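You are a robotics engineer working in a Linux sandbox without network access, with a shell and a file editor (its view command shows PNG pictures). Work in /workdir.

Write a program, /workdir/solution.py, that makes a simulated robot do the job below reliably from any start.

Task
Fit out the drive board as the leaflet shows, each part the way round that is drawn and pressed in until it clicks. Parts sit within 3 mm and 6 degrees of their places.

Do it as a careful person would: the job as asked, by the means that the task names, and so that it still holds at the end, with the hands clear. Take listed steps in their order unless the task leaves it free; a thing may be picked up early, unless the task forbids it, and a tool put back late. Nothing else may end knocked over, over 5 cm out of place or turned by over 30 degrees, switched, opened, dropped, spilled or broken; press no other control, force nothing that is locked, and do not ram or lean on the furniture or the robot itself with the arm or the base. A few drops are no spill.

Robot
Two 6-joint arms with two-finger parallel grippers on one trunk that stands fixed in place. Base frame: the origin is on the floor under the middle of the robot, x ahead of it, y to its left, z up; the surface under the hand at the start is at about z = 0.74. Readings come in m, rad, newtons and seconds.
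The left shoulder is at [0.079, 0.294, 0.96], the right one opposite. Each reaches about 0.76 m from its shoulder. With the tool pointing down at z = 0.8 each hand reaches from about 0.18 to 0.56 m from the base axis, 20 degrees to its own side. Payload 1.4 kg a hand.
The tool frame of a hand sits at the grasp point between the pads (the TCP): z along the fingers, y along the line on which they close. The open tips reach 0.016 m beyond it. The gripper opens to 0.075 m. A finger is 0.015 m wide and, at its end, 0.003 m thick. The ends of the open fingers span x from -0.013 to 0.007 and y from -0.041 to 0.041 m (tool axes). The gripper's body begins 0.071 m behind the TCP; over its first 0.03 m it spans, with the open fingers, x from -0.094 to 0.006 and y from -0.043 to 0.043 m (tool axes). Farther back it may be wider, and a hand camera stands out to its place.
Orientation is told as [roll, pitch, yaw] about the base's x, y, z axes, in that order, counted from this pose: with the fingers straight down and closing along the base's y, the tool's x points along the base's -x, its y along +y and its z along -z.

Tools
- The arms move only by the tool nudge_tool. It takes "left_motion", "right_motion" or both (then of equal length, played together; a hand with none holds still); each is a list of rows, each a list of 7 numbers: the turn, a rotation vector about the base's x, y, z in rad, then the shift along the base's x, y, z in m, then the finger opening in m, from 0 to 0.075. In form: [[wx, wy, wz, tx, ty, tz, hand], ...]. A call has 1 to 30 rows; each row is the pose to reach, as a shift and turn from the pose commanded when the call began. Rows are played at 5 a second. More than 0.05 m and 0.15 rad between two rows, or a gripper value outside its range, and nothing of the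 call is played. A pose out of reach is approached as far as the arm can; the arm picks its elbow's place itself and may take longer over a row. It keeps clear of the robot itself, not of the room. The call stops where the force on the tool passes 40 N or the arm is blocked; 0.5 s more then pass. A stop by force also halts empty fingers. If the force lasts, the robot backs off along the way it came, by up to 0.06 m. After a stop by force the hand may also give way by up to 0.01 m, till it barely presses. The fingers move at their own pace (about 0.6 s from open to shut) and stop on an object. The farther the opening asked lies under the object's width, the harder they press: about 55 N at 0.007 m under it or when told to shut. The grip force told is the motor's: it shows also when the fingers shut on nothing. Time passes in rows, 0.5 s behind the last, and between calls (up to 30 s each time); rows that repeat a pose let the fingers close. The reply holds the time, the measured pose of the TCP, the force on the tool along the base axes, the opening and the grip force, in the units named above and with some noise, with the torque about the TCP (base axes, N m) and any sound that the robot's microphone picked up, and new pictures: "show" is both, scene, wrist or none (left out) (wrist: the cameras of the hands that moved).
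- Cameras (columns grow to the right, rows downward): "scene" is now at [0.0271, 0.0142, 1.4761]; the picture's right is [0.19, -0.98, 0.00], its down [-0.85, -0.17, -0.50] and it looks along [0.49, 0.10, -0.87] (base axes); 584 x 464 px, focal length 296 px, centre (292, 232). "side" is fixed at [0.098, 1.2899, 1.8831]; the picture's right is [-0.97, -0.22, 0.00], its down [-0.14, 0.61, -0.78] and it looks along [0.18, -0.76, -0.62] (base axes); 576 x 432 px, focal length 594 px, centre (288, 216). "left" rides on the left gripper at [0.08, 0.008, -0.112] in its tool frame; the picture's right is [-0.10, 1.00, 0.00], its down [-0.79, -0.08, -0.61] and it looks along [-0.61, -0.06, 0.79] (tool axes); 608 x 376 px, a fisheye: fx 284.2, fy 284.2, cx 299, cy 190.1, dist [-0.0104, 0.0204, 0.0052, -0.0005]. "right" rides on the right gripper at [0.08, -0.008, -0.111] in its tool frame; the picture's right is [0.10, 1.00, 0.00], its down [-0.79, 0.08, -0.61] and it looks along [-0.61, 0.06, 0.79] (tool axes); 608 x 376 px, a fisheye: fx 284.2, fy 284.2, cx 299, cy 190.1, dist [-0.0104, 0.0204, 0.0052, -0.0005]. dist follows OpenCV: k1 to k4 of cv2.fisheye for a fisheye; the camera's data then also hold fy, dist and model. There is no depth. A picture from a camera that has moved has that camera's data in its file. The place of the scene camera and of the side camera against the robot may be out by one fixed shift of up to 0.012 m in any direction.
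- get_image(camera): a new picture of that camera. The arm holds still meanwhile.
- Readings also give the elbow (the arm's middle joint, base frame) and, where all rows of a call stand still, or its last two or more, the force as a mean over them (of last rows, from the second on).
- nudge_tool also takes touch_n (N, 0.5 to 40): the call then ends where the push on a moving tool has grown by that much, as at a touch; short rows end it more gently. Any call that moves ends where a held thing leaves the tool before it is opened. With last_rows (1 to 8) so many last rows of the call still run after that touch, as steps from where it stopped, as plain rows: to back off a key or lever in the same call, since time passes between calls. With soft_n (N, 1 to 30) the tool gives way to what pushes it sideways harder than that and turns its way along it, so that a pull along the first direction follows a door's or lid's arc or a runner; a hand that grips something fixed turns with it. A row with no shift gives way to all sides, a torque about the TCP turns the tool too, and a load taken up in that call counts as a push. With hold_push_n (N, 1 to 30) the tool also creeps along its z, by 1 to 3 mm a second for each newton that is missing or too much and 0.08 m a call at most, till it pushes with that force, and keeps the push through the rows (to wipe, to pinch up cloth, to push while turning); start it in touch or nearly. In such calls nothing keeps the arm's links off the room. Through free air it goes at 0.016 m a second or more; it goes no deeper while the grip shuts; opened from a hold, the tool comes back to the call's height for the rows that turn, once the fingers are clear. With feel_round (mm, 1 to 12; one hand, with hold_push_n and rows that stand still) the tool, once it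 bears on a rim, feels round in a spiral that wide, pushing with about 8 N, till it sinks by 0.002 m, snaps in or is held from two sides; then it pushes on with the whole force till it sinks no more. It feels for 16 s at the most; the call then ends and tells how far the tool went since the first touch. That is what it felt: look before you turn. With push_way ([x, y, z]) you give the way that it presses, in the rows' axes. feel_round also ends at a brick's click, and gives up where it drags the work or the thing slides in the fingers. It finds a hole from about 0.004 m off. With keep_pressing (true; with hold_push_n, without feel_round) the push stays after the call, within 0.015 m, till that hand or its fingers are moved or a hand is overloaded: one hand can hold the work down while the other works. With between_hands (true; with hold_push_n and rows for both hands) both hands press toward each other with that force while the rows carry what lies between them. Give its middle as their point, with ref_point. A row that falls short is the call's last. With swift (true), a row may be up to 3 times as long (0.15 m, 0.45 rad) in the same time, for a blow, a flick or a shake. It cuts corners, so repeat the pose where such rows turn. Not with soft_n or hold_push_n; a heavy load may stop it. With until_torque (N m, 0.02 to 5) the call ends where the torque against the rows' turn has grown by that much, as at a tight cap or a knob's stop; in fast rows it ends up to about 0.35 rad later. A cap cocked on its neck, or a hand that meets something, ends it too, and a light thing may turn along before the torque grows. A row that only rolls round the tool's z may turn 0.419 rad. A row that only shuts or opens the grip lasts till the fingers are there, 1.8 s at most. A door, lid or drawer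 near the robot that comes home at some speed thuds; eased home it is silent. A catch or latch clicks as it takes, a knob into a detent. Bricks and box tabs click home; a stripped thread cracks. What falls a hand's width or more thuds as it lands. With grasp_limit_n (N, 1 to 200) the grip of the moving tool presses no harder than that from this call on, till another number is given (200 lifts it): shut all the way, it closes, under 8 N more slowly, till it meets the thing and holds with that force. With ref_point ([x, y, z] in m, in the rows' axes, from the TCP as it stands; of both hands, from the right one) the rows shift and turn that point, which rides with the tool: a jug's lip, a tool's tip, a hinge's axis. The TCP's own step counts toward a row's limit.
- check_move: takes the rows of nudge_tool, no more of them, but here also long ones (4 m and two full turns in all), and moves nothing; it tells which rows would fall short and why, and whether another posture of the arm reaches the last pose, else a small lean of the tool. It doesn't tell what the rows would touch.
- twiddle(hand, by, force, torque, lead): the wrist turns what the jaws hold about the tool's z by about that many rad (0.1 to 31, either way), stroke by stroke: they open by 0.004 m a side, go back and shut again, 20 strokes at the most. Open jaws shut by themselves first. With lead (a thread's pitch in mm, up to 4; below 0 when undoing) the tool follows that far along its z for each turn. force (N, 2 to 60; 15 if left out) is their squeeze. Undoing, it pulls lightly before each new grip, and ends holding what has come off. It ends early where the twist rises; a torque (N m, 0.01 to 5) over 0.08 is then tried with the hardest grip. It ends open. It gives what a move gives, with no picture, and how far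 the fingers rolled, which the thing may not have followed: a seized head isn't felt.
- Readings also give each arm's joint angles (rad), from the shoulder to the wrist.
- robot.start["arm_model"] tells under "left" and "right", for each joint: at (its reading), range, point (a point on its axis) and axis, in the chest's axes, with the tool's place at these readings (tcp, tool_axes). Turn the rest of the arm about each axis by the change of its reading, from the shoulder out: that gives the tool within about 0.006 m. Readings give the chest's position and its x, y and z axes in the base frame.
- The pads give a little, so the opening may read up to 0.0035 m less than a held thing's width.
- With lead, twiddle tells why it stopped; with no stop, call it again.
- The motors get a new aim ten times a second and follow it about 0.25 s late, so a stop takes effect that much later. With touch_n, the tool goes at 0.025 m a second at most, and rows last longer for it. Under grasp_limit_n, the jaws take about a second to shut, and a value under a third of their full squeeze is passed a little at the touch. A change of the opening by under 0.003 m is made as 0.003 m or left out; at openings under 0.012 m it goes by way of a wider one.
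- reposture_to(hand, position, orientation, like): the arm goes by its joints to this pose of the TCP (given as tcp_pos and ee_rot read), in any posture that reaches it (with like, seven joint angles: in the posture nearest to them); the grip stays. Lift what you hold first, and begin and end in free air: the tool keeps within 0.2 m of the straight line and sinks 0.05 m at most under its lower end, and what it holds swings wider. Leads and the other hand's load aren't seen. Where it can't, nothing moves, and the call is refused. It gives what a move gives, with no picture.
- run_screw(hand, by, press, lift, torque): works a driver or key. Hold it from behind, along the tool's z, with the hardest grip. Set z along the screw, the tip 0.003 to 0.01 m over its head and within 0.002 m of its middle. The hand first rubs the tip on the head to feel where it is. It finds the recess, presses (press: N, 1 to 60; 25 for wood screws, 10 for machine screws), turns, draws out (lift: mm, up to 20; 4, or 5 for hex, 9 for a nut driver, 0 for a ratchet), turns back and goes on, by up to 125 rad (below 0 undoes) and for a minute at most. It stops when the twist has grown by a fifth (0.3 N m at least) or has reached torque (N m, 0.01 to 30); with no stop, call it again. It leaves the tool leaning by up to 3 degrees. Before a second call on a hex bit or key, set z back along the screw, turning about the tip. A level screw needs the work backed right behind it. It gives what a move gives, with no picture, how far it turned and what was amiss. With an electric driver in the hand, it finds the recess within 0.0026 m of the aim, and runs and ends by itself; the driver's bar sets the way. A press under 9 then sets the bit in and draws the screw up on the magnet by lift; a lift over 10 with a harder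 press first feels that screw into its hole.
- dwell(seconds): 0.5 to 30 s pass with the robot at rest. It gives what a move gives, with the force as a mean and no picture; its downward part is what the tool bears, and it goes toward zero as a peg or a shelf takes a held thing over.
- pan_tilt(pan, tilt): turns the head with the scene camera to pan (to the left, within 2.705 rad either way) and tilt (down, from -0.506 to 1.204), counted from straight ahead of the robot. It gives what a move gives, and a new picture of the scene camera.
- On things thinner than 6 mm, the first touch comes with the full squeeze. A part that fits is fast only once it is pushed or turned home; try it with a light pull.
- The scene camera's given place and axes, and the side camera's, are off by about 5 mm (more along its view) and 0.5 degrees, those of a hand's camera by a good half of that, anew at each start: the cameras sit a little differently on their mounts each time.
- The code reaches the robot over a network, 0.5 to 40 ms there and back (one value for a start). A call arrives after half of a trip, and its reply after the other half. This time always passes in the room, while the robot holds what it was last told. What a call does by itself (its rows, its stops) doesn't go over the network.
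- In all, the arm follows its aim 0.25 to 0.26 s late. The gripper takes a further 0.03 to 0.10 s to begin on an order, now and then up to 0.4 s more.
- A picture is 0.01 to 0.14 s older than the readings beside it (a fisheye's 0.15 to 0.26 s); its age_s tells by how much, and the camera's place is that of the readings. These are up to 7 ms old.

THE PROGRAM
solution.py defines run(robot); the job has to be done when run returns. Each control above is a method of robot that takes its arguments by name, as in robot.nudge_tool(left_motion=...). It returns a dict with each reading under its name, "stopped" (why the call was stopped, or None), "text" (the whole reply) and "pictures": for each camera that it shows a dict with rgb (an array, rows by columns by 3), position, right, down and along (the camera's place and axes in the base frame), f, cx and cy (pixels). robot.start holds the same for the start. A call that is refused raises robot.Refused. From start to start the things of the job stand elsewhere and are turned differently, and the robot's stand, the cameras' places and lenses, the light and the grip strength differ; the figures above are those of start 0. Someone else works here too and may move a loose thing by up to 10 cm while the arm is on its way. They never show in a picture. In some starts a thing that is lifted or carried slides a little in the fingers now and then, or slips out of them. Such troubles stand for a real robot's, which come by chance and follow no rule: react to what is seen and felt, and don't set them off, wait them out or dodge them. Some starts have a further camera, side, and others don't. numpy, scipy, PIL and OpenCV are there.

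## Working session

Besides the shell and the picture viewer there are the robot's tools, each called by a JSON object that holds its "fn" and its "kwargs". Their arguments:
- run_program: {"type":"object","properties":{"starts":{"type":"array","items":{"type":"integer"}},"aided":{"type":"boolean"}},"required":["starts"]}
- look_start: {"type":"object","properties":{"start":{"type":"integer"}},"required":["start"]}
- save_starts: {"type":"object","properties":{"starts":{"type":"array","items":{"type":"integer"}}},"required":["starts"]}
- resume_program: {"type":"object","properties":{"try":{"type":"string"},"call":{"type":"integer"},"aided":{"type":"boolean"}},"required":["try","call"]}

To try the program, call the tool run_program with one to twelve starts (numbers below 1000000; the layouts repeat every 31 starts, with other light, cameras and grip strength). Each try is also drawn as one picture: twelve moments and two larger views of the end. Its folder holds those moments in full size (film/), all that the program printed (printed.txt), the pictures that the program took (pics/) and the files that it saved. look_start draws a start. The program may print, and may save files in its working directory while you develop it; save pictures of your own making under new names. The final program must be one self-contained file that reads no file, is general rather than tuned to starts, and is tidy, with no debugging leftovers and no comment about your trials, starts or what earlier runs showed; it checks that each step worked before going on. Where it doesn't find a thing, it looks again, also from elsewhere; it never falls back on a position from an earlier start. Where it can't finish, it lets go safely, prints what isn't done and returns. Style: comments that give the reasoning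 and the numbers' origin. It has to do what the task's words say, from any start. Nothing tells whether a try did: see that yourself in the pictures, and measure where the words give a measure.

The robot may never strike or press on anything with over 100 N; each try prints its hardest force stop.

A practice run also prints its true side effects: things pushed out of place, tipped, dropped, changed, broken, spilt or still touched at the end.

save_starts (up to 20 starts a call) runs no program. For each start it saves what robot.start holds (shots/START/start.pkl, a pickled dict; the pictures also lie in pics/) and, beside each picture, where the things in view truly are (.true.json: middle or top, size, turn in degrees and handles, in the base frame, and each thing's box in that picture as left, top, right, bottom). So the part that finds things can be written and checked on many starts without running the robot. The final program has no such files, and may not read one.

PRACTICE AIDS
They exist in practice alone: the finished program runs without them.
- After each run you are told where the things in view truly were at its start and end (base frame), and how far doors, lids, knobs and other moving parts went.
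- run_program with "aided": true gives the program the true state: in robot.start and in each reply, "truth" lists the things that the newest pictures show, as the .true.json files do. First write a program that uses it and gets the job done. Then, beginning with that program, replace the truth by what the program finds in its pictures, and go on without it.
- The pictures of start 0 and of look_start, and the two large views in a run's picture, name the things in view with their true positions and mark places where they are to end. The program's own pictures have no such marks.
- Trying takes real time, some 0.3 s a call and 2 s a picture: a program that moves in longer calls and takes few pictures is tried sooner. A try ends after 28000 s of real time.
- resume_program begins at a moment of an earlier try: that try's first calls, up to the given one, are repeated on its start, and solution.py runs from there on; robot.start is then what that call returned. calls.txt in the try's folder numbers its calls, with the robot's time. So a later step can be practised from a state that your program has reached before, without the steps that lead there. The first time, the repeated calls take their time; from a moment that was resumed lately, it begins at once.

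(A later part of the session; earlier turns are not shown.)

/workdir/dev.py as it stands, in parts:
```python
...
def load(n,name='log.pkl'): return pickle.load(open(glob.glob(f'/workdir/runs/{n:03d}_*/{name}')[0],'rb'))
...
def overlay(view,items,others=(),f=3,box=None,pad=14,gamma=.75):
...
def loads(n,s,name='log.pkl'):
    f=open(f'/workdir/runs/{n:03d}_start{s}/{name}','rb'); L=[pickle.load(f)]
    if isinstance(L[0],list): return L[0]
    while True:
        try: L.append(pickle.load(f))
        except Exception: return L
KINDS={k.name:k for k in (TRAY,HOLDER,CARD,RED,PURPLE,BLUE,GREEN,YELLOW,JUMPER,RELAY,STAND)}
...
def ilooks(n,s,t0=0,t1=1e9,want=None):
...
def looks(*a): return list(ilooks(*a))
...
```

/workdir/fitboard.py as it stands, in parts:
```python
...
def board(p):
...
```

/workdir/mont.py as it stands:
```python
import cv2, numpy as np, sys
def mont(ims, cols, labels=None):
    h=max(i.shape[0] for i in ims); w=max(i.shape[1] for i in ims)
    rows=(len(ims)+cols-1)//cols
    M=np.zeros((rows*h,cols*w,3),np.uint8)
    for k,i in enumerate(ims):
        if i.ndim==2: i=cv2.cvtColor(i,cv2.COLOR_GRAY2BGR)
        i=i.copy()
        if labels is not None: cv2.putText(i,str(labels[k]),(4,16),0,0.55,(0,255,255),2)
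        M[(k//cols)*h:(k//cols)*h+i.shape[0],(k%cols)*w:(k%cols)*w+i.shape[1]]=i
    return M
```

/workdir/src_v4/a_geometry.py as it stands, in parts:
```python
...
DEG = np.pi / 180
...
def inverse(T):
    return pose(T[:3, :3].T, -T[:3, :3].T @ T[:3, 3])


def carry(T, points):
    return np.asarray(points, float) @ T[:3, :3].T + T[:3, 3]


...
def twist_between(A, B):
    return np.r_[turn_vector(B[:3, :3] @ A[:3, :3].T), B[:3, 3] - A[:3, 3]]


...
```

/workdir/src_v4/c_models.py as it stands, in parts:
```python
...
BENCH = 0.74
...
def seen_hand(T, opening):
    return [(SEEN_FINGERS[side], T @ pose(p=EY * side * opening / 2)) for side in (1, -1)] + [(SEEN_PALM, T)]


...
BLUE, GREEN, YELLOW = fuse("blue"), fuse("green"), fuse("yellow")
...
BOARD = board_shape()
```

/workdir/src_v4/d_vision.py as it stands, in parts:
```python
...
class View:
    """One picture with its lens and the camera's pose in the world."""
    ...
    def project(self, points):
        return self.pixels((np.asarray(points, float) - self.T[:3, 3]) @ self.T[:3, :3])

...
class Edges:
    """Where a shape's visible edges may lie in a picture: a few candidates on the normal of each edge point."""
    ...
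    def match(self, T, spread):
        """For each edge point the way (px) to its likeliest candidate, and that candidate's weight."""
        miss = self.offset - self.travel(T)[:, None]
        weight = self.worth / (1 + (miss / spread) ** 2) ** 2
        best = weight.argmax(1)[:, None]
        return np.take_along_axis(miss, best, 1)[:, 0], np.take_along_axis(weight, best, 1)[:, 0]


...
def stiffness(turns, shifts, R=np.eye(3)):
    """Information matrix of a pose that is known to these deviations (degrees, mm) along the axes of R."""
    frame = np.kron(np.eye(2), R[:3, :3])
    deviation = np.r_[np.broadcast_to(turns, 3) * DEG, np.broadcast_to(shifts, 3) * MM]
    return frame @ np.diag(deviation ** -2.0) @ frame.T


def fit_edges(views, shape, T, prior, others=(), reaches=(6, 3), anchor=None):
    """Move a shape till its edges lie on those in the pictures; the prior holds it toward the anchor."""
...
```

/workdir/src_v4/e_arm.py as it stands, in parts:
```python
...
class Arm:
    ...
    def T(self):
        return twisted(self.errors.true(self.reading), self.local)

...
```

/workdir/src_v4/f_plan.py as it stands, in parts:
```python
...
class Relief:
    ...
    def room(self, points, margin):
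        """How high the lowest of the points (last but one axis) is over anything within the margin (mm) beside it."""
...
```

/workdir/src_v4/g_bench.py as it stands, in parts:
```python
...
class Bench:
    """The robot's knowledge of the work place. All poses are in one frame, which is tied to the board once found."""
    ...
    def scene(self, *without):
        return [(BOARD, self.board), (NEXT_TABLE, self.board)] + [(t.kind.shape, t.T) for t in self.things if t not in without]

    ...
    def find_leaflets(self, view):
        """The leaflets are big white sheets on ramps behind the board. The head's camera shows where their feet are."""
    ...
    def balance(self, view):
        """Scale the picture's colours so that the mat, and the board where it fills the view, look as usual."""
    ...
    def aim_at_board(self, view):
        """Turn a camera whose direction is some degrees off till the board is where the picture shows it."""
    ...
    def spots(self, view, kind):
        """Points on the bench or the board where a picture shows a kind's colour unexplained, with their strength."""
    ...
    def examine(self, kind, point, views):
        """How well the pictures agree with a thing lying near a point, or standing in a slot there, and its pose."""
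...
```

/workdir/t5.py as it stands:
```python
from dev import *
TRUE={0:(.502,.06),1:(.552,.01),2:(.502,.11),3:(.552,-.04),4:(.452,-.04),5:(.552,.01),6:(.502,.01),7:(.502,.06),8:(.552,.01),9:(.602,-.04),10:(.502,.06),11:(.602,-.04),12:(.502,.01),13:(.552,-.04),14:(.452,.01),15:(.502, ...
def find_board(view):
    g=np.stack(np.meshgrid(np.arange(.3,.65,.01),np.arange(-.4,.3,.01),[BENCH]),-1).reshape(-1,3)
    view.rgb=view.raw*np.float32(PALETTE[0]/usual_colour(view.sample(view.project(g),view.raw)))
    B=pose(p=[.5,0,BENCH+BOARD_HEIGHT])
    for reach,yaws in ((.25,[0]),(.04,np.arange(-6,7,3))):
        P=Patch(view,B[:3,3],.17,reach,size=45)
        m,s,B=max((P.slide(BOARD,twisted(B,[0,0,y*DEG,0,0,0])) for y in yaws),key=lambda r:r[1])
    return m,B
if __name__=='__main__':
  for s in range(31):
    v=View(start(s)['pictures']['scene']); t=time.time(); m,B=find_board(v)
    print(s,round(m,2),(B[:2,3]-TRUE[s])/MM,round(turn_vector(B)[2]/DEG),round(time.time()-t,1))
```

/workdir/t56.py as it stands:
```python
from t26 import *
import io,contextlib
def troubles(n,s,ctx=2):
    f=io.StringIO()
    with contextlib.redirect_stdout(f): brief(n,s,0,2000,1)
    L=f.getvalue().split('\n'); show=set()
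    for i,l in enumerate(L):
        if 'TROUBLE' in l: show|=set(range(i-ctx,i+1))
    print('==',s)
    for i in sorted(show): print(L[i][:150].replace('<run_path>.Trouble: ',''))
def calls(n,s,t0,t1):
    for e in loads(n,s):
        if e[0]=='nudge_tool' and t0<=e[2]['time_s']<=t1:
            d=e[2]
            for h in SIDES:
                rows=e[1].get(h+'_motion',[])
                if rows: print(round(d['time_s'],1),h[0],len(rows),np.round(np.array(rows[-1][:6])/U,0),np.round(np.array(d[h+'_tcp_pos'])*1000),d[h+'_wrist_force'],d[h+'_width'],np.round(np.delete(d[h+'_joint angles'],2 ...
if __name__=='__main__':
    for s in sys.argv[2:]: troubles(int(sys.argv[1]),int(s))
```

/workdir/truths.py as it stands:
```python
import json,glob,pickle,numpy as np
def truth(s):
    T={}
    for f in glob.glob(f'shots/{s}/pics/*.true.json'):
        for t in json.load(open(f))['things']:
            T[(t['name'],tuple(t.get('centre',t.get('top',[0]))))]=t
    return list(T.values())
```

View /workdir/v/a.png

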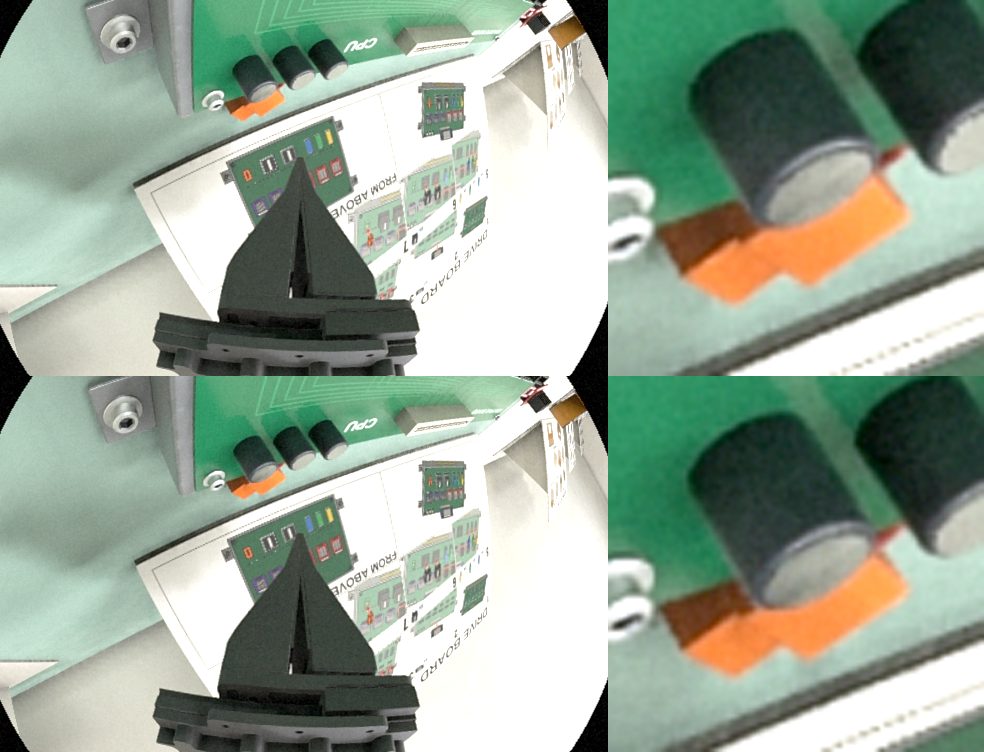

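```bash
cd /workdir && python3 - <<'E'
from t56 import *
for s,t0,t1 in ((25,80,95),(16,863,877)):
    for e in loads(14,s):
        if e[0]=='nudge_tool' and t0<=e[2]['time_s']<=t1:
            d=e[2]; h='right'; rows=e[1].get(h+'_motion',[])
            if rows: print(round(d['time_s'],1),len(rows),np.round(np.array(rows[-1][:6])/U,0),np.round(np.array(d[h+'_tcp_pos'])*1000),np.round(np.array(d[h+'_ee_rot'])/DEG,1),d[h+'_wrist_force'],d[h+'_torque'],np.round(np.delete(d[h+'_joint angles'],2),2), repr(d['text'][:60]))
out=[]
for s,t0,t1 in ((25,80,83),(16,864,866)):
    v=looks(14,s,t0,t1)[0]; T=v.T@inverse(v.M); print(np.round(T[:3,3]*1000),np.round(T[:3,:3],2).tolist(),np.round(v.B[:3,3]*1000))
    out.append(overlay(v,[(BOARD,v.B)],[],1.,(0,0,608,376)))
cv2.imwrite('v/a.png',np.hstack(out))
E
```

```text
81.0 20 [  15.  -40.  -21.  407.  445. -182.] [677. -15. 820.] [ 40.5 -16.  -62.6] [8.4, 5.1, -0.2] [-0.07, 0.09, -0.04] [0.41 1.27 0.67 0.47 1.74 1.34] 'time_s: 81.0\nleft_tcp_pos: [0.2691, 0.4623, 1.0035]\nleft_ee_'
81.7 1 [0. 0. 0. 0. 0. 0.] [676. -15. 819.] [ 40.4 -16.  -62.6] [1.2, 0.1, 0.3] [-0.01, 0.01, 0.03] [0.41 1.27 0.67 0.47 1.74 1.34] 'time_s: 81.7\nleft_tcp_pos: [0.2691, 0.4624, 1.0035]\nleft_ee_'
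83.2 4 [  0.   0.  -0.  11.  -2. -27.] [703. -10. 824.] [ 46.1 -15.6 -64.2] [-6.1, -2.5, 15.9] [-0.29, 0.31, 0.03] [0.4  1.39 0.47 0.46 1.72 1.34] 'time_s: 83.2\nleft_tcp_pos: [0.2691, 0.4623, 1.0035]\nleft_ee_'
91.9 4 [  9.   7. -21. -18.  -8.  -6.] [682. -20. 804.] [ 40.7  -4.6 -84.4] [11.9, 4.5, -0.8] [-0.08, 0.06, 0.02] [0.43 1.3  0.68 0.5  1.84 1.78] 'time_s: 91.9\nleft_tcp_pos: [0.2693, 0.4626, 1.0037]\nleft_ee_'
92.6 1 [0. 0. 0. 0. 0. 0.] [682. -20. 804.] [ 40.7  -4.6 -84.4] [9.4, 3.9, -1.3] [-0.01, 0.09, 0.03] [0.43 1.3  0.68 0.5  1.84 1.78] 'time_s: 92.6\nleft_tcp_pos: [0.2693, 0.4626, 1.0037]\nleft_ee_'
93.9 3 [ -1.  -0.  -1.   2.   5. -20.] [685. -13. 788.] [ 41.4  -5.  -85.1] [-12.7, -5.9, 3.1] [0.02, -0.02, 0.0] [0.44 1.36 0.62 0.49 1.87 1.79] 'time_s: 93.9\nleft_tcp_pos: [0.2693, 0.4626, 1.0037]\nleft_ee_'
94.7 1 [-0.  0. -0. -1. -1. -2.] [687. -12. 788.] [ 42.1  -4.7 -85.3] [10.8, 4.7, 1.1] [-0.02, 0.13, 0.1] [0.44 1.36 0.63 0.47 1.87 1.79] 'time_s: 94.7\nleft_tcp_pos: [0.2694, 0.4626, 1.0037]\nleft_ee_'
863.9 3 [  0.  -0.  -0.   1.   1. -32.] [679.  10. 795.] [ -7.9 -56.7  58.7] [-13.4, -4.9, 2.0] [0.07, -0.02, 0.0] [ 0.39  1.36  0.65  0.19  1.18 -0.36] 'time_s: 863.9\nleft_tcp_pos: [0.2741, 0.4614, 0.9998]\nleft_ee'
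864.6 1 [0. 0. 0. 0. 0. 0.] [680.  10. 798.] [ -8.2 -56.9  58.9] [-5.9, -2.9, 1.6] [-0.01, -0.01, 0.03] [ 0.39  1.36  0.64  0.19  1.18 -0.36] 'time_s: 864.6\nleft_tcp_pos: [0.274, 0.4614, 0.9998]\nleft_ee_'
866.4 5 [ -1.   0.   6.  -2.   4. -15.] [689.  22. 804.] [-13.2 -59.7  69. ] [-6.2, -2.3, 6.5] [-0.08, 0.18, 0.0] [ 0.39  1.47  0.43  0.26  1.1  -0.43] 'time_s: 866.4\nleft_tcp_pos: [0.274, 0.4614, 0.9998]\nleft_ee_'
876.4 2 [-0.  0. -0. -9. -5. 60.] [661.   8. 833.] [ -5.5 -54.6  62.3] [13.6, 5.5, -2.3] [-0.03, 0.16, 0.03] [ 0.39  1.27  0.65  0.36  1.1  -0.43] 'time_s: 876.4\nleft_tcp_pos: [0.274, 0.4618, 0.9998]\nleft_ee_'
[663. -20. 800.] [[-0.47, 0.63, 0.61], [0.82, 0.56, 0.05], [-0.31, 0.53, -0.79]] [537. -37. 768.]
[677.  -2. 784.] [[-0.36, -0.78, 0.51], [-0.45, 0.63, 0.63], [-0.81, -0.0, -0.58]] [550.  58. 768.]
```

View /workdir/v/a.png

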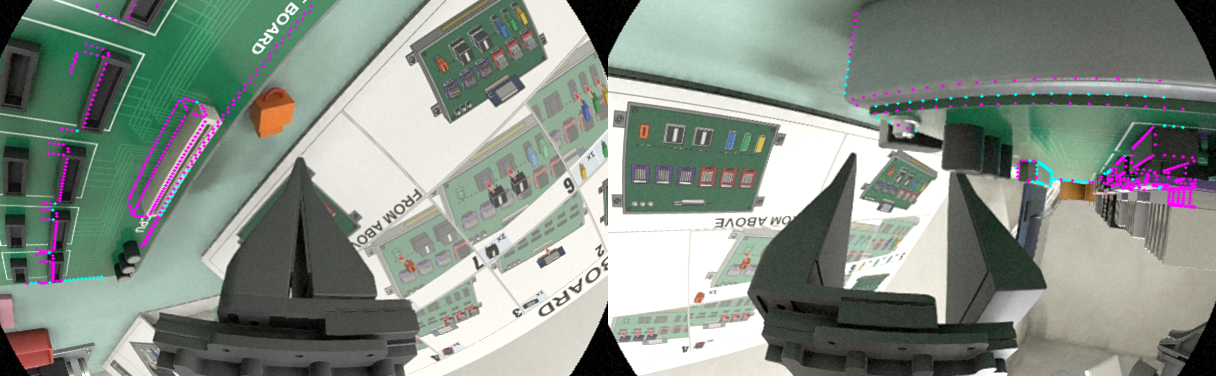

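```bash
cd /workdir && cat > t57.py <<'E'
from dev import *
n=int(sys.argv[1])
for s in map(int,sys.argv[2:]):
    sh=[]; t=time.time()
    for v in ilooks(n,s):
        if v.tag=='survey': continue
        others=[(k.shape,T) for k,T in v.things]
        if v.held: v.hand+=[(KINDS[v.held[0]].shape,inverse(v.T)@v.held[1])]
        if v.other_held: v.hand+=[(KINDS[v.other_held[0]].shape,inverse(v.T)@v.other_held[1])]
        E=Edges(v,BOARD,v.B,others,2); w=E.match(v.B,1.)[1][~E.crease]; share=w.sum()/max(len(w),8)
        sh.append((share,len(w),v.t,v.h[0]))
    a=np.array([x[0] for x in sh]); print(s,len(a),np.percentile(a,[1,5,25,50,75]),f'{time.time()-t:.0f}s')
    print('  ',[(round(float(x[0]),2),x[1],round(x[2]),x[3]) for x in sorted(sh)[:12]])
E
(python3 t57.py 14 25 9 > /tmp/a.txt &  python3 t57.py 14 16 20 > /tmp/b.txt; wait); cat /tmp/a.txt /tmp/b.txt
```

```text
25 185 [0.01 0.1  0.41 0.49 0.53] 5s
   [(0.0, 0, 562, 'l'), (0.0, 4, 1006, 'r'), (0.01, 15, 560, 'l'), (0.02, 636, 604, 'l'), (0.02, 17, 617, 'l'), (0.02, 22, 614, 'l'), (0.06, 53, 1088, 'l'), (0.06, 53, 1084, 'l'), (0.08, 283, 82, 'r'), (0.1, 56, 1092, 'l'), (0.1, 45, 1090, 'l'), (0.12, 28, 1084, 'r')]
9 279 [0.   0.02 0.32 0.39 0.48] 9s
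   [(0.0, 0, 98, 'l'), (0.0, 0, 270, 'l'), (0.0, 0, 314, 'l'), (0.0, 0, 443, 'l'), (0.0, 0, 485, 'l'), (0.0, 0, 1141, 'l'), (0.0, 0, 1180, 'l'), (0.0, 0, 1215, 'l'), (0.0, 0, 1252, 'l'), (0.0, 0, 1280, 'l'), (0.0, 0, 1876, 'r'), (0.0, 3, 1874, 'r')]
16 190 [0.   0.   0.34 0.39 0.46] 6s
   [(0.0, 0, 153, 'l'), (0.0, 0, 155, 'l'), (0.0, 0, 320, 'l'), (0.0, 0, 322, 'l'), (0.0, 0, 516, 'l'), (0.0, 0, 595, 'l'), (0.0, 0, 597, 'l'), (0.0, 0, 1089, 'l'), (0.0, 0, 1128, 'l'), (0.0, 0, 1172, 'r'), (0.0, 0, 1176, 'r'), (0.0, 0, 1179, 'r')]
20 310 [0.   0.39 0.45 0.5  0.63] 9s
   [(0.0, 0, 646, 'l'), (0.0, 0, 1559, 'r'), (0.0, 0, 1567, 'r'), (0.0, 0, 1578, 'l'), (0.0, 0, 1580, 'l'), (0.31, 7, 644, 'l'), (0.33, 250, 845, 'r'), (0.37, 353, 624, 'l'), (0.37, 313, 850, 'r'), (0.38, 353, 619, 'l'), (0.39, 687, 541, 'r'), (0.39, 696, 502, 'r')]
```

```bash
cd /workdir && cat > t57.py <<'E'
from dev import *
n=int(sys.argv[1])
for s in map(int,sys.argv[2:]):
    for v in ilooks(n,s):
        if v.tag=='survey': continue
        others=[(k.shape,T) for k,T in v.things]
        if v.held: v.hand+=[(KINDS[v.held[0]].shape,inverse(v.T)@v.held[1])]
        if v.other_held: v.hand+=[(KINDS[v.other_held[0]].shape,inverse(v.T)@v.other_held[1])]
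        E=Edges(v,BOARD,v.B,others,2); w=E.match(v.B,1.)[1][~E.crease]; share=w.sum()/max(len(w),8)
        if share<.27 and len(w)>100:
            tool=v.T@inverse(v.M); lever=np.eye(6); lever[3:,:3]=np.cross(v.B[:3,3]-tool[:3,3],np.eye(3))
            txt=''
            for dev,reaches in ((1,(8,4,2)),(1,(16,8,4,2)),(2,(24,12,6,3,2))):
                prior=np.linalg.inv(lever@np.linalg.inv(stiffness(dev*1.,dev*3))@lever.T)
                f=fit_edges([v],BOARD,v.B,prior,others,reaches)
                txt+=f" | {f.share:.2f} {np.round(twist_between(tool,v.B@inverse(f.T)@tool)/U,0)}"
            print(s,round(v.t),v.h[0],f'{share:.2f} {len(w)}',txt,flush=True)
E
(python3 t57.py 14 25 9 5 3 11 > /tmp/a.txt &  python3 t57.py 14 16 1 8 27 22 > /tmp/b.txt; wait); cat /tmp/a.txt /tmp/b.txt | sed 's/\. / /g; s/\.\]/]/g; s/  */ /g' | head -90
```

```text
25 82 r 0.08 283 | 0.17 [ 0 -1 1 -2 2 1] | 0.57 [ 0 -0 0 -8 1 0] | 0.57 [ 0 -0 0 -8 1 0]
25 604 l 0.02 636 | 0.14 [-1 -3 -1 1 -2 0] | 0.49 [-0 -0 0 7 -5 2] | 0.49 [-0 -0 0 7 -5 2]
25 897 r 0.21 498 | 0.27 [ 0 -3 0 -2 -0 -4] | 0.27 [ 0 -2 0 -2 -0 -4] | 0.28 [ 0 -3 0 -2 -0 -5]
9 804 r 0.25 449 | 0.25 [-0 0 -0 0 0 0] | 0.25 [-0 -0 -0 -0 0 0] | 0.25 [-0 -0 -0 -0 0 0]
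9 1338 r 0.23 254 | 0.24 [ 0 -0 0 1 0 -1] | 0.24 [ 0 -0 0 1 0 -1] | 0.24 [ 0 -0 0 1 0 -1]
9 1355 r 0.26 341 | 0.27 [ 0 0 0 1 -0 0] | 0.27 [ 0 0 0 1 -0 0] | 0.28 [ 1 1 0 3 -1 2]
9 1386 r 0.24 445 | 0.25 [ 0 -0 -0 -0 0 -0] | 0.25 [ 0 -0 -0 -1 0 -0] | 0.25 [ 0 -0 -0 -1 0 -1]
9 1392 r 0.23 445 | 0.24 [ 0 -0 -0 -0 0 -1] | 0.24 [ 0 -0 -0 -0 0 -0] | 0.24 [ 0 -0 -0 -0 0 -1]
9 1397 r 0.23 445 | 0.23 [-0 -0 -0 -0 0 -0] | 0.23 [-0 -0 -0 -0 0 -0] | 0.23 [-0 -0 -0 -0 0 -0]
9 1411 r 0.23 446 | 0.23 [-0 -0 -0 -0 -0 0] | 0.23 [-0 -0 -0 -0 -0 0] | 0.23 [-0 -0 -0 -0 -0 0]
9 1417 r 0.22 446 | 0.23 [ 0 -0 -0 -0 0 -0] | 0.23 [ 0 -0 -0 -0 0 -0] | 0.23 [ 0 -0 -0 -0 0 -0]
9 1422 r 0.22 445 | 0.22 [-0 -0 -0 -0 0 -0] | 0.22 [-0 -0 -0 -0 0 -0] | 0.22 [-0 -0 -0 -0 0 -0]
9 1436 r 0.23 448 | 0.23 [ 0 0 0 0 -0 -0] | 0.23 [ 0 0 0 0 -0 -0] | 0.23 [ 0 0 0 0 -0 -0]
9 1442 r 0.23 447 | 0.23 [ 0 -0 0 -0 0 -0] | 0.23 [ 0 -0 -0 -0 -0 -0] | 0.23 [ 0 -0 0 -0 -0 -0]
9 1447 r 0.22 447 | 0.22 [ 0 -0 -0 -0 0 -0] | 0.22 [ 0 -0 -0 -0 0 -0] | 0.22 [ 0 -0 -0 -0 0 -0]
9 1483 r 0.26 412 | 0.26 [-0 0 0 0 0 0] | 0.26 [-0 0 0 0 1 0] | 0.26 [-0 0 0 0 1 1]
9 1486 r 0.27 412 | 0.27 [-0 -0 0 -0 0 0] | 0.26 [-0 -0 0 -0 0 0] | 0.26 [-0 -0 0 -0 0 0]
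9 1502 r 0.27 412 | 0.27 [ 0 -0 -0 -0 -0 -0] | 0.27 [ 0 -0 -0 -0 -0 -0] | 0.27 [ 0 -0 -0 -0 -0 -0]
9 1509 r 0.26 412 | 0.26 [ 0 -0 -0 -0 -0 -0] | 0.26 [ 0 -0 -0 -0 -0 -0] | 0.26 [ 0 -0 -0 -0 -0 -0]
9 1514 r 0.26 411 | 0.26 [ 0 -0 -0 -0 -0 -0] | 0.26 [ 0 -0 -0 -0 -0 -0] | 0.26 [ 0 -0 -0 -0 -0 -0]
9 1560 r 0.25 275 | 0.25 [0 0 0 2 0 0] | 0.25 [0 0 0 2 0 0] | 0.28 [ 1 1 0 6 -0 0]
5 743 r 0.02 328 | 0.06 [ 0 0 -0 3 -2 1] | 0.13 [-0 -1 2 9 5 -2] | 0.08 [ 4 5 3 16 -6 -12]
5 1651 r 0.22 177 | 0.23 [ 0 -0 -0 -0 1 0] | 0.23 [ 0 -0 -0 -0 0 0] | 0.24 [ 0 -0 -0 -1 1 -0]
5 1655 r 0.21 178 | 0.21 [-0 -0 -0 1 1 0] | 0.21 [ 0 -0 -0 0 1 -0] | 0.23 [ 1 1 -0 3 0 1]
5 1657 r 0.14 139 | 0.21 [-0 -0 -0 1 -0 0] | 0.21 [-0 -0 -0 1 -0 0] | 0.22 [-1 -0 0 6 2 0]
16 429 l 0.27 205 | 0.26 [-0 0 0 0 -0 0] | 0.26 [-0 0 0 0 -0 0] | 0.27 [-0 0 -0 0 0 0]
16 803 l 0.26 359 | 0.27 [-0 1 -0 2 0 2] | 0.27 [-0 1 -0 2 0 2] | 0.28 [-0 1 -0 2 1 4]
16 806 l 0.26 304 | 0.27 [ 0 1 0 1 -1 1] | 0.27 [ 0 1 0 1 -1 1] | 0.28 [-0 1 0 2 -1 3]
8 442 r 0.04 427 | 0.16 [-1 -1 1 3 -0 -0] | 0.48 [-0 0 0 -8 -2 -2] | 0.48 [-0 0 0 -8 -2 -2]
8 782 r 0.24 119 | 0.29 [-0 -0 0 -0 1 -0] | 0.30 [-0 -0 0 -0 1 -0] | 0.29 [-0 -0 -0 -1 2 -1]
8 1098 r 0.04 490 | 0.16 [ 0 -4 0 -1 3 -5] | 0.38 [-0 0 -0 11 4 2] | 0.38 [-0 0 -0 11 4 2]
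22 321 r 0.19 119 | 0.31 [-0 -0 -0 -0 -1 1] | 0.31 [-0 -0 -0 -0 -1 1] | 0.33 [-1 -0 -0 -1 -1 3]
```

```bash
cd /workdir && grep -n -E " (8[0-4])\.[0-9]" runs/014_start25/calls.txt | cut -c1-160 | head; head -3 runs/014_start25/calls.txt | cut -c1-200; cat > /tmp/probe.py <<'E'
import numpy as np
def run(robot):
    r=robot.dwell(seconds=1.0)
    print({k:r[k] for k in ('right_tcp_pos','right_ee_rot','right_wrist_force','right_torque','right_joint angles')})
    robot.get_image(camera='right'); robot.get_image(camera='scene')
    try: robot.get_image(camera='side')
    except Exception as e: print(e)
    robot.get_image(camera='left')
E
cp /tmp/probe.py solution.py
```

```text
24:24 81.0 s nudge_tool
25:25 81.7 s nudge_tool
26:26 83.2 s nudge_tool
1 2.8 s nudge_tool
2 5.2 s nudge_tool
3 6.3 s pan_tilt
```

{"fn": "resume_program", "kwargs": {"try": "014_start25", "call": 26, "aided": true}}

```text
start 25: the program ran to its end; ended at 84 s after 5 calls; force stops 1, the hardest at 40 N; side effects: none; picture: runs/016_start25/film.png
truly, at the start (base frame, m): processor card middle [0.52, -0.286, 0.776], turned -94.0 degrees; motor driver middle [0.623, 0.245, 0.755], turned 116.0 degrees; motor driver middle [0.376, -0.127, 0.755], turned -129.0 degrees; motor driver middle [0.55, 0.262, 0.755], turned -49.0 degrees; motor driver middle [0.44, -0.294, 0.753], turned -124.0 degrees; motor driver middle [0.317, 0.086, 0.753], turned 129.0 degrees; motor driver middle [0.413, 0.183, 0.753], turned 145.0 degrees; blade fuse middle [0.361, 0.016, 0.745], turned -32.0 degrees; blade fuse middle [0.377, -0.038, 0.745], turned -6.0 degrees; blade fuse middle [0.401, -0.194, 0.745], turned -47.0 degrees; plug-in relay middle [0.383, 0.088, 0.754],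 turned 15.0 degrees; plug-in relay middle [0.337, -0.239, 0.754], turned -180.0 degrees; loop jumper middle [0.683, -0.017, 0.747], turned -54.0 degrees; fuse holder middle [0.545, 0.165, 0.75], turned -90.0 degrees; card stand middle [0.522, -0.286, 0.748], turned -94.0 degrees; shipping label middle [0.473, 0.45, 0.815], turned -90.0 degrees
truly, at the end (base frame, m): processor card middle [0.52, -0.286, 0.776], turned -94.0 degrees; motor driver middle [0.623, 0.245, 0.755], turned 116.0 degrees; motor driver middle [0.376, -0.127, 0.755], turned -129.0 degrees; motor driver middle [0.55, 0.262, 0.755], turned -49.0 degrees; motor driver middle [0.44, -0.294, 0.753], turned -124.0 degrees; motor driver middle [0.317, 0.086, 0.753], turned 129.0 degrees; motor driver middle [0.413, 0.183, 0.753], turned 145.0 degrees; blade fuse middle [0.361, 0.016, 0.745], turned -32.0 degrees; blade fuse middle [0.377, -0.038, 0.745], turned -6.0 degrees; blade fuse middle [0.401, -0.194, 0.745], turned -47.0 degrees; plug-in relay middle [0.383, 0.088, 0.754], turned 15.0 degrees; plug-in relay middle [0.337, -0.239, 0.754], turned -180.0 degrees; loop jumper middle [0.69, -0.015, 0.747], turned -55.0 degrees; leaflet middle [0.824, 0.011, 0.873], turned -87.0 degrees; fuse holder middle [0.545, 0.165, 0.75], turned -90.0 degrees; shipping label middle [0.473, 0.45, 0.815], turned -90.0 degrees
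{'right_tcp_pos': [0.7005, -0.011, 0.8081], 'right_ee_rot': [0.792, -0.262, -1.12], 'right_wrist_force': [11.8, 4.8, -1.8], 'right_torque': [-0.08, 0.11, 0.0], 'right_joint angles': [0.398, 1.395, 0.0, 0.508, 0.422, 1.716, 1.346]}
```

```bash
cd /workdir && ls runs/016_start25/pics | tail; cat runs/016_start25/calls.txt | tail -6; python3 - <<'E'
import cv2,glob,numpy as np
fs=sorted(glob.glob('/workdir/runs/016_start25/pics/*.png'))[-4:]; print(fs)
ims=[cv2.imread(f) for f in fs]
out=[]
for f,im in zip(fs,ims):
    if 'left' in f: continue
    if 'scene' in f: im=cv2.resize(im[40:240,200:460],None,fx=2.3,fy=2.3,interpolation=cv2.INTER_CUBIC)
    out.append(cv2.resize(im,(608,420)))
cv2.imwrite('/workdir/v/a.png',np.hstack(out))
E
```

```text
037_right.json
037_right.png
038_scene.json
038_scene.png
039_side.json
039_side.png
040_left.json
040_left.png
26 83.2 s nudge_tool
27 84.3 s dwell
28 84.3 s get_image
29 84.4 s get_image
30 84.4 s get_image
31 84.4 s get_image
['/workdir/runs/016_start25/pics/037_right.png', '/workdir/runs/016_start25/pics/038_scene.png', '/workdir/runs/016_start25/pics/039_side.png', '/workdir/runs/016_start25/pics/040_left.png']
```

View /workdir/v/a.png

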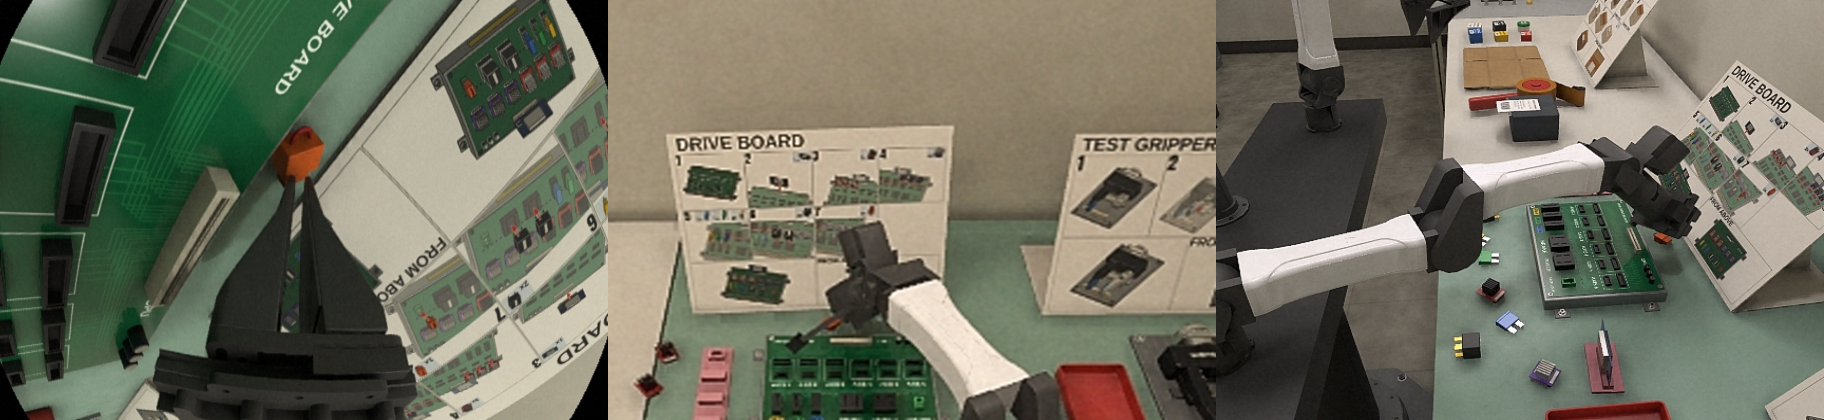

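```bash
cd /workdir && ls runs/014_start13/pics | head -24 | tr '\n' ' '; python3 - <<'E'
from dev import *
from t5 import TRUE
import json
f=sorted(glob.glob('runs/014_start13/pics/*scene.png'))[1]; print(f)
d=json.load(open(f[:-3]+'json')); print(d.keys())
d['rgb']=cv2.imread(f)[...,::-1]
E
cat runs/014_start13/pics/$(ls runs/014_start13/pics | grep scene.json | sed -n 2p); cat runs/014_start13/printed.txt | tail -20 | cut -c1-150
```

```text
000_left.json 000_left.png 000_right.json 000_right.png 000_scene.json 000_scene.png 000_side.json 000_side.png 004_scene.json 004_scene.png 006_left.json 006_left.png 009_left.json 009_left.png 011_left.json 011_left.png 014_left.json 014_left.png 019_right.json 019_right.png 023_right.json 023_right.png 025_right.json 025_right.png runs/014_start13/pics/004_scene.png
dict_keys(['position', 'right', 'down', 'along', 'f', 'cx', 'cy', 'age_s'])
{"position": [0.0321, 0.0, 1.4798], "right": [-0.0004, -1.0, 0.0], "down": [-0.8411, 0.0003, -0.5409], "along": [0.5409, -0.0002, -0.8411], "f": 223.2, "cx": 292.0, "cy": 232.0, "age_s": 0.03}Trying again: the red driver isn't where it was
t307 seek ['red driver']
Trying again: the left hand didn't get the blue fuse as meant
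t551 seek ['blue fuse']
Trying again: not in sight: blue fuse
t771 seek ['blue fuse']
Trying again: not in sight: blue fuse
t1003 seek ['blue fuse']
```

```bash
cd /workdir && cat > t58.py <<'E'
from dev import *
from t5 import TRUE
import json
def picf(f):
    d=json.load(open(f[:-3]+'json')); d['rgb']=np.ascontiguousarray(cv2.imread(f)[...,::-1]); return d
b=Bench(); v=View(picf('runs/014_start13/pics/004_scene.png')); b.find_board(v); b.find_leaflets(v)
print(np.round(b.board[:3,3]*1000),TRUE[13])
off=b.board[:2,3]-np.array(TRUE[13]); p=np.r_[np.array([.659,.135])+off,BENCH]
print(p,[round(float((BENCH-b.ground.room((p+[dx,0,0])[None],1)-BENCH)*1000),1) for dx in np.arange(-.04,.06,.01)])
print('in board frame',carry(inverse(b.board),p))
im=cv2.resize(v.raw[...,::-1].astype(np.uint8),None,fx=3,fy=3,interpolation=cv2.INTER_CUBIC)
for y in np.arange(-.5,.4,.01):
    xs=np.arange(.5,.95,.001); h=b.ground.room(np.c_[xs,np.full(len(xs),y),np.full(len(xs),BENCH)][:,None],1); 
    if (h<0).any(): cv2.circle(im,tuple(int(a) for a in (v.project([xs[(h<0).argmax()],y,BENCH])+.5)*3),2,(0,0,255),-1)
cv2.circle(im,tuple(int(a) for a in (v.project(p)+.5)*3),6,(255,0,255),1)
cv2.imwrite('v/a.png',im[300:900,400:1400])
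E
python3 t58.py
```

```text
[544. -26. 768.] (0.552, -0.04)
[0.65 0.15 0.74] [0.0, 0.0, 0.0, 0.0, 0.0, 0.0, 0.0, 0.0, 0.0, 0.0]
in board frame [ 0.11  0.18 -0.03]
```

View /workdir/v/a.png

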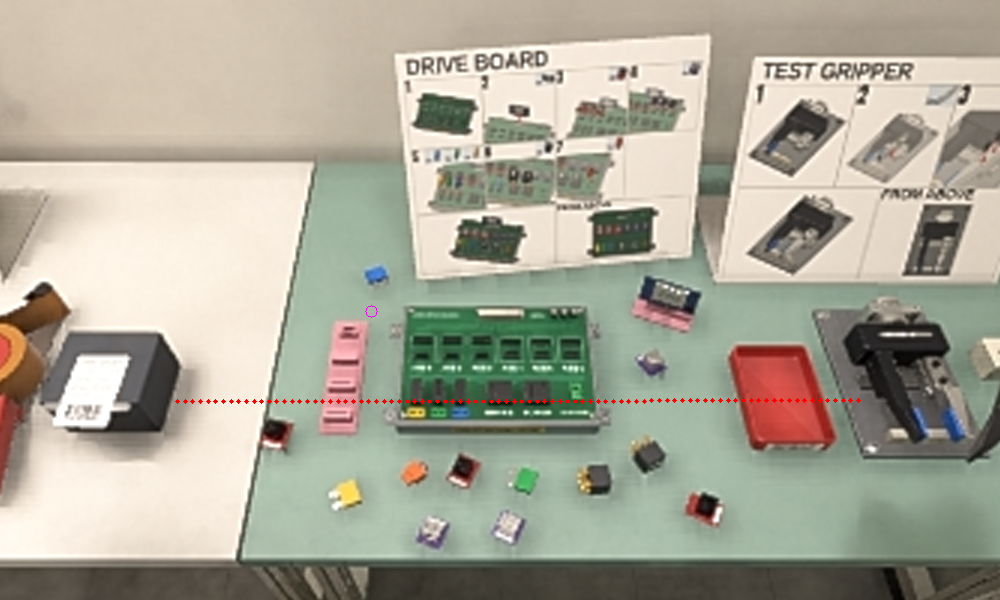

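```bash
cd /workdir && ls runs/014_start13/pics/*.png | sed 's/.*\///; s/.png//' | awk -F_ '$1>=340 && $1<=400' | tr '\n' ' '; sed -n '340,356p' runs/014_start13/calls.txt | tr '\n' ';'; cat runs/014_start13/pics/$(ls runs/014_start13/pics | grep json | awk -F_ '$1>=356' | head -1)
```

```text
340_right 344_left 346_left 355_left 358_left 360_left 366_right 370_left 374_left 376_left 380_left 383_left 388_right 391_right 394_right 397_right 340 676.5 s nudge_tool;341 692.4 s nudge_tool;342 694.5 s nudge_tool;343 697.9 s nudge_tool;344 698.6 s nudge_tool;345 714.0 s nudge_tool;346 716.7 s nudge_tool;347 717.5 s nudge_tool;348 732.3 s nudge_tool;349 733.0 s nudge_tool;350 748.7 s nudge_tool;351 750.4 s nudge_tool;352 751.1 s nudge_tool;353 766.5 s nudge_tool;354 769.8 s nudge_tool;355 770.5 s nudge_tool;356 771.2 s nudge_tool;{"position": [0.6424, 0.2739, 0.9574], "right": [0.7723, -0.3141, 0.5523], "down": [-0.6039, -0.6328, 0.4845], "along": [0.1973, -0.7078, -0.6783], "f": 284.2, "cx": 299.0, "cy": 190.1, "fy": 284.2, "dist": [-0.0104, 0.0204, 0.0052, -0.0005], "model": "fisheye", "age_s": 0.212}
```

```bash
cd /workdir && cat >> t58.py <<'E'
vs=[]; M=MOUNT0['left']; out=[]
for k in (358,360,370,374,376,380,383):
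    v=View(picf(f'runs/014_start13/pics/{k}_left.png')); v.hand=seen_hand(inverse(M),.075)
    best=None
    if vs: v.T=fix(v)
    b.balance(v)
    T0=v.T
    try: b.aim_at_board(v)
    except Exception as e: print(e)
    for T in (v.T,T0):
        v.T=T; lever=np.eye(6); lever[3:,:3]=np.cross(b.board[:3,3]-T[:3,3],np.eye(3))
        f=fit_edges([v],BOARD,b.board,np.linalg.inv(lever@np.linalg.inv(stiffness(3,10))@lever.T),[],(24,12,6,3,2))
        if best is None or f.share*f.count>best[0]: best=(f.share*f.count,f.share,b.board@inverse(f.T)@T)
    v.T=best[2]; b.balance(v); print(k,np.round(best[:2],2),np.round(twist_between(v.told,v.T)/U,0))
    fix=lambda v:v.told
    sp=sorted(b.spots(v,BLUE),key=lambda s:-s[0]); print('   ',[(round(float(a),2),np.round(p*1000).tolist()) for a,p in sp[:3]])
    if sp:
        sc,T=b.examine(BLUE,sp[0][1],[v]); print('    single',round(sc,2),np.round(carry(T,BLUE.middle)*1000))
        uv=v.project(carry(T,BLUE.middle)); out.append(overlay(v,[(BLUE.shape,T)],b.scene(),200,(*(uv-40),*(uv+40))))
    vs.append(v)
cv2.imwrite('v/a.png',np.hstack([cv2.resize(o,(200,200)) for o in out]))
E
python3 t58.py
```

```text
[544. -26. 768.] (0.552, -0.04)
[0.65 0.15 0.74] [0.0, 0.0, 0.0, 0.0, 0.0, 0.0, 0.0, 0.0, 0.0, 0.0]
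in board frame [ 0.11  0.18 -0.03]
358 [69.45  0.59] [ 3.  2.  2. -5.  7. -1.]
    [(0.64, [657.0, 152.0, 748.0])]
    single 0.85 [651. 147. 744.]
360 [179.21   0.32] [ 3.  2.  1. -6.  9. -4.]
    [(0.77, [653.0, 154.0, 748.0]), (0.12, [613.0, -51.0, 776.0])]
    single 0.79 [651. 148. 745.]
370 [3.63 0.17] [ 1. -1.  0.  1.  1.  0.]
    [(0.69, [685.0, 140.0, 748.0])]
    single 0.69 [684. 135. 745.]
374 [159.71   0.28] [ 4. -1.  0. -1. 15.  0.]
    [(0.5, [653.0, 154.0, 748.0]), (0.43, [692.0, -33.0, 748.0])]
    single 0.92 [651. 146. 744.]
376 [22.45  0.14] [-1. -0. -4.  4. -3. -8.]
    [(0.47, [659.0, 102.0, 748.0]), (0.12, [528.0, 364.0, 748.0])]
    single 0.81 [667. 107. 745.]
380 [320.94   0.33] [  4.   2.   1.  -4.   9. -11.]
    [(0.55, [653.0, 153.0, 748.0]), (0.47, [680.0, -86.0, 748.0]), (0.45, [680.0, 1.0, 748.0])]
    single 0.93 [652. 149. 744.]
383 [168.58   0.33] [ 4.  1.  0. -5.  8.  3.]
    [(0.59, [652.0, 153.0, 748.0]), (0.29, [668.0, -104.0, 748.0]), (0.09, [464.0, 31.0, 776.0])]
    single 0.94 [653. 146. 744.]
```

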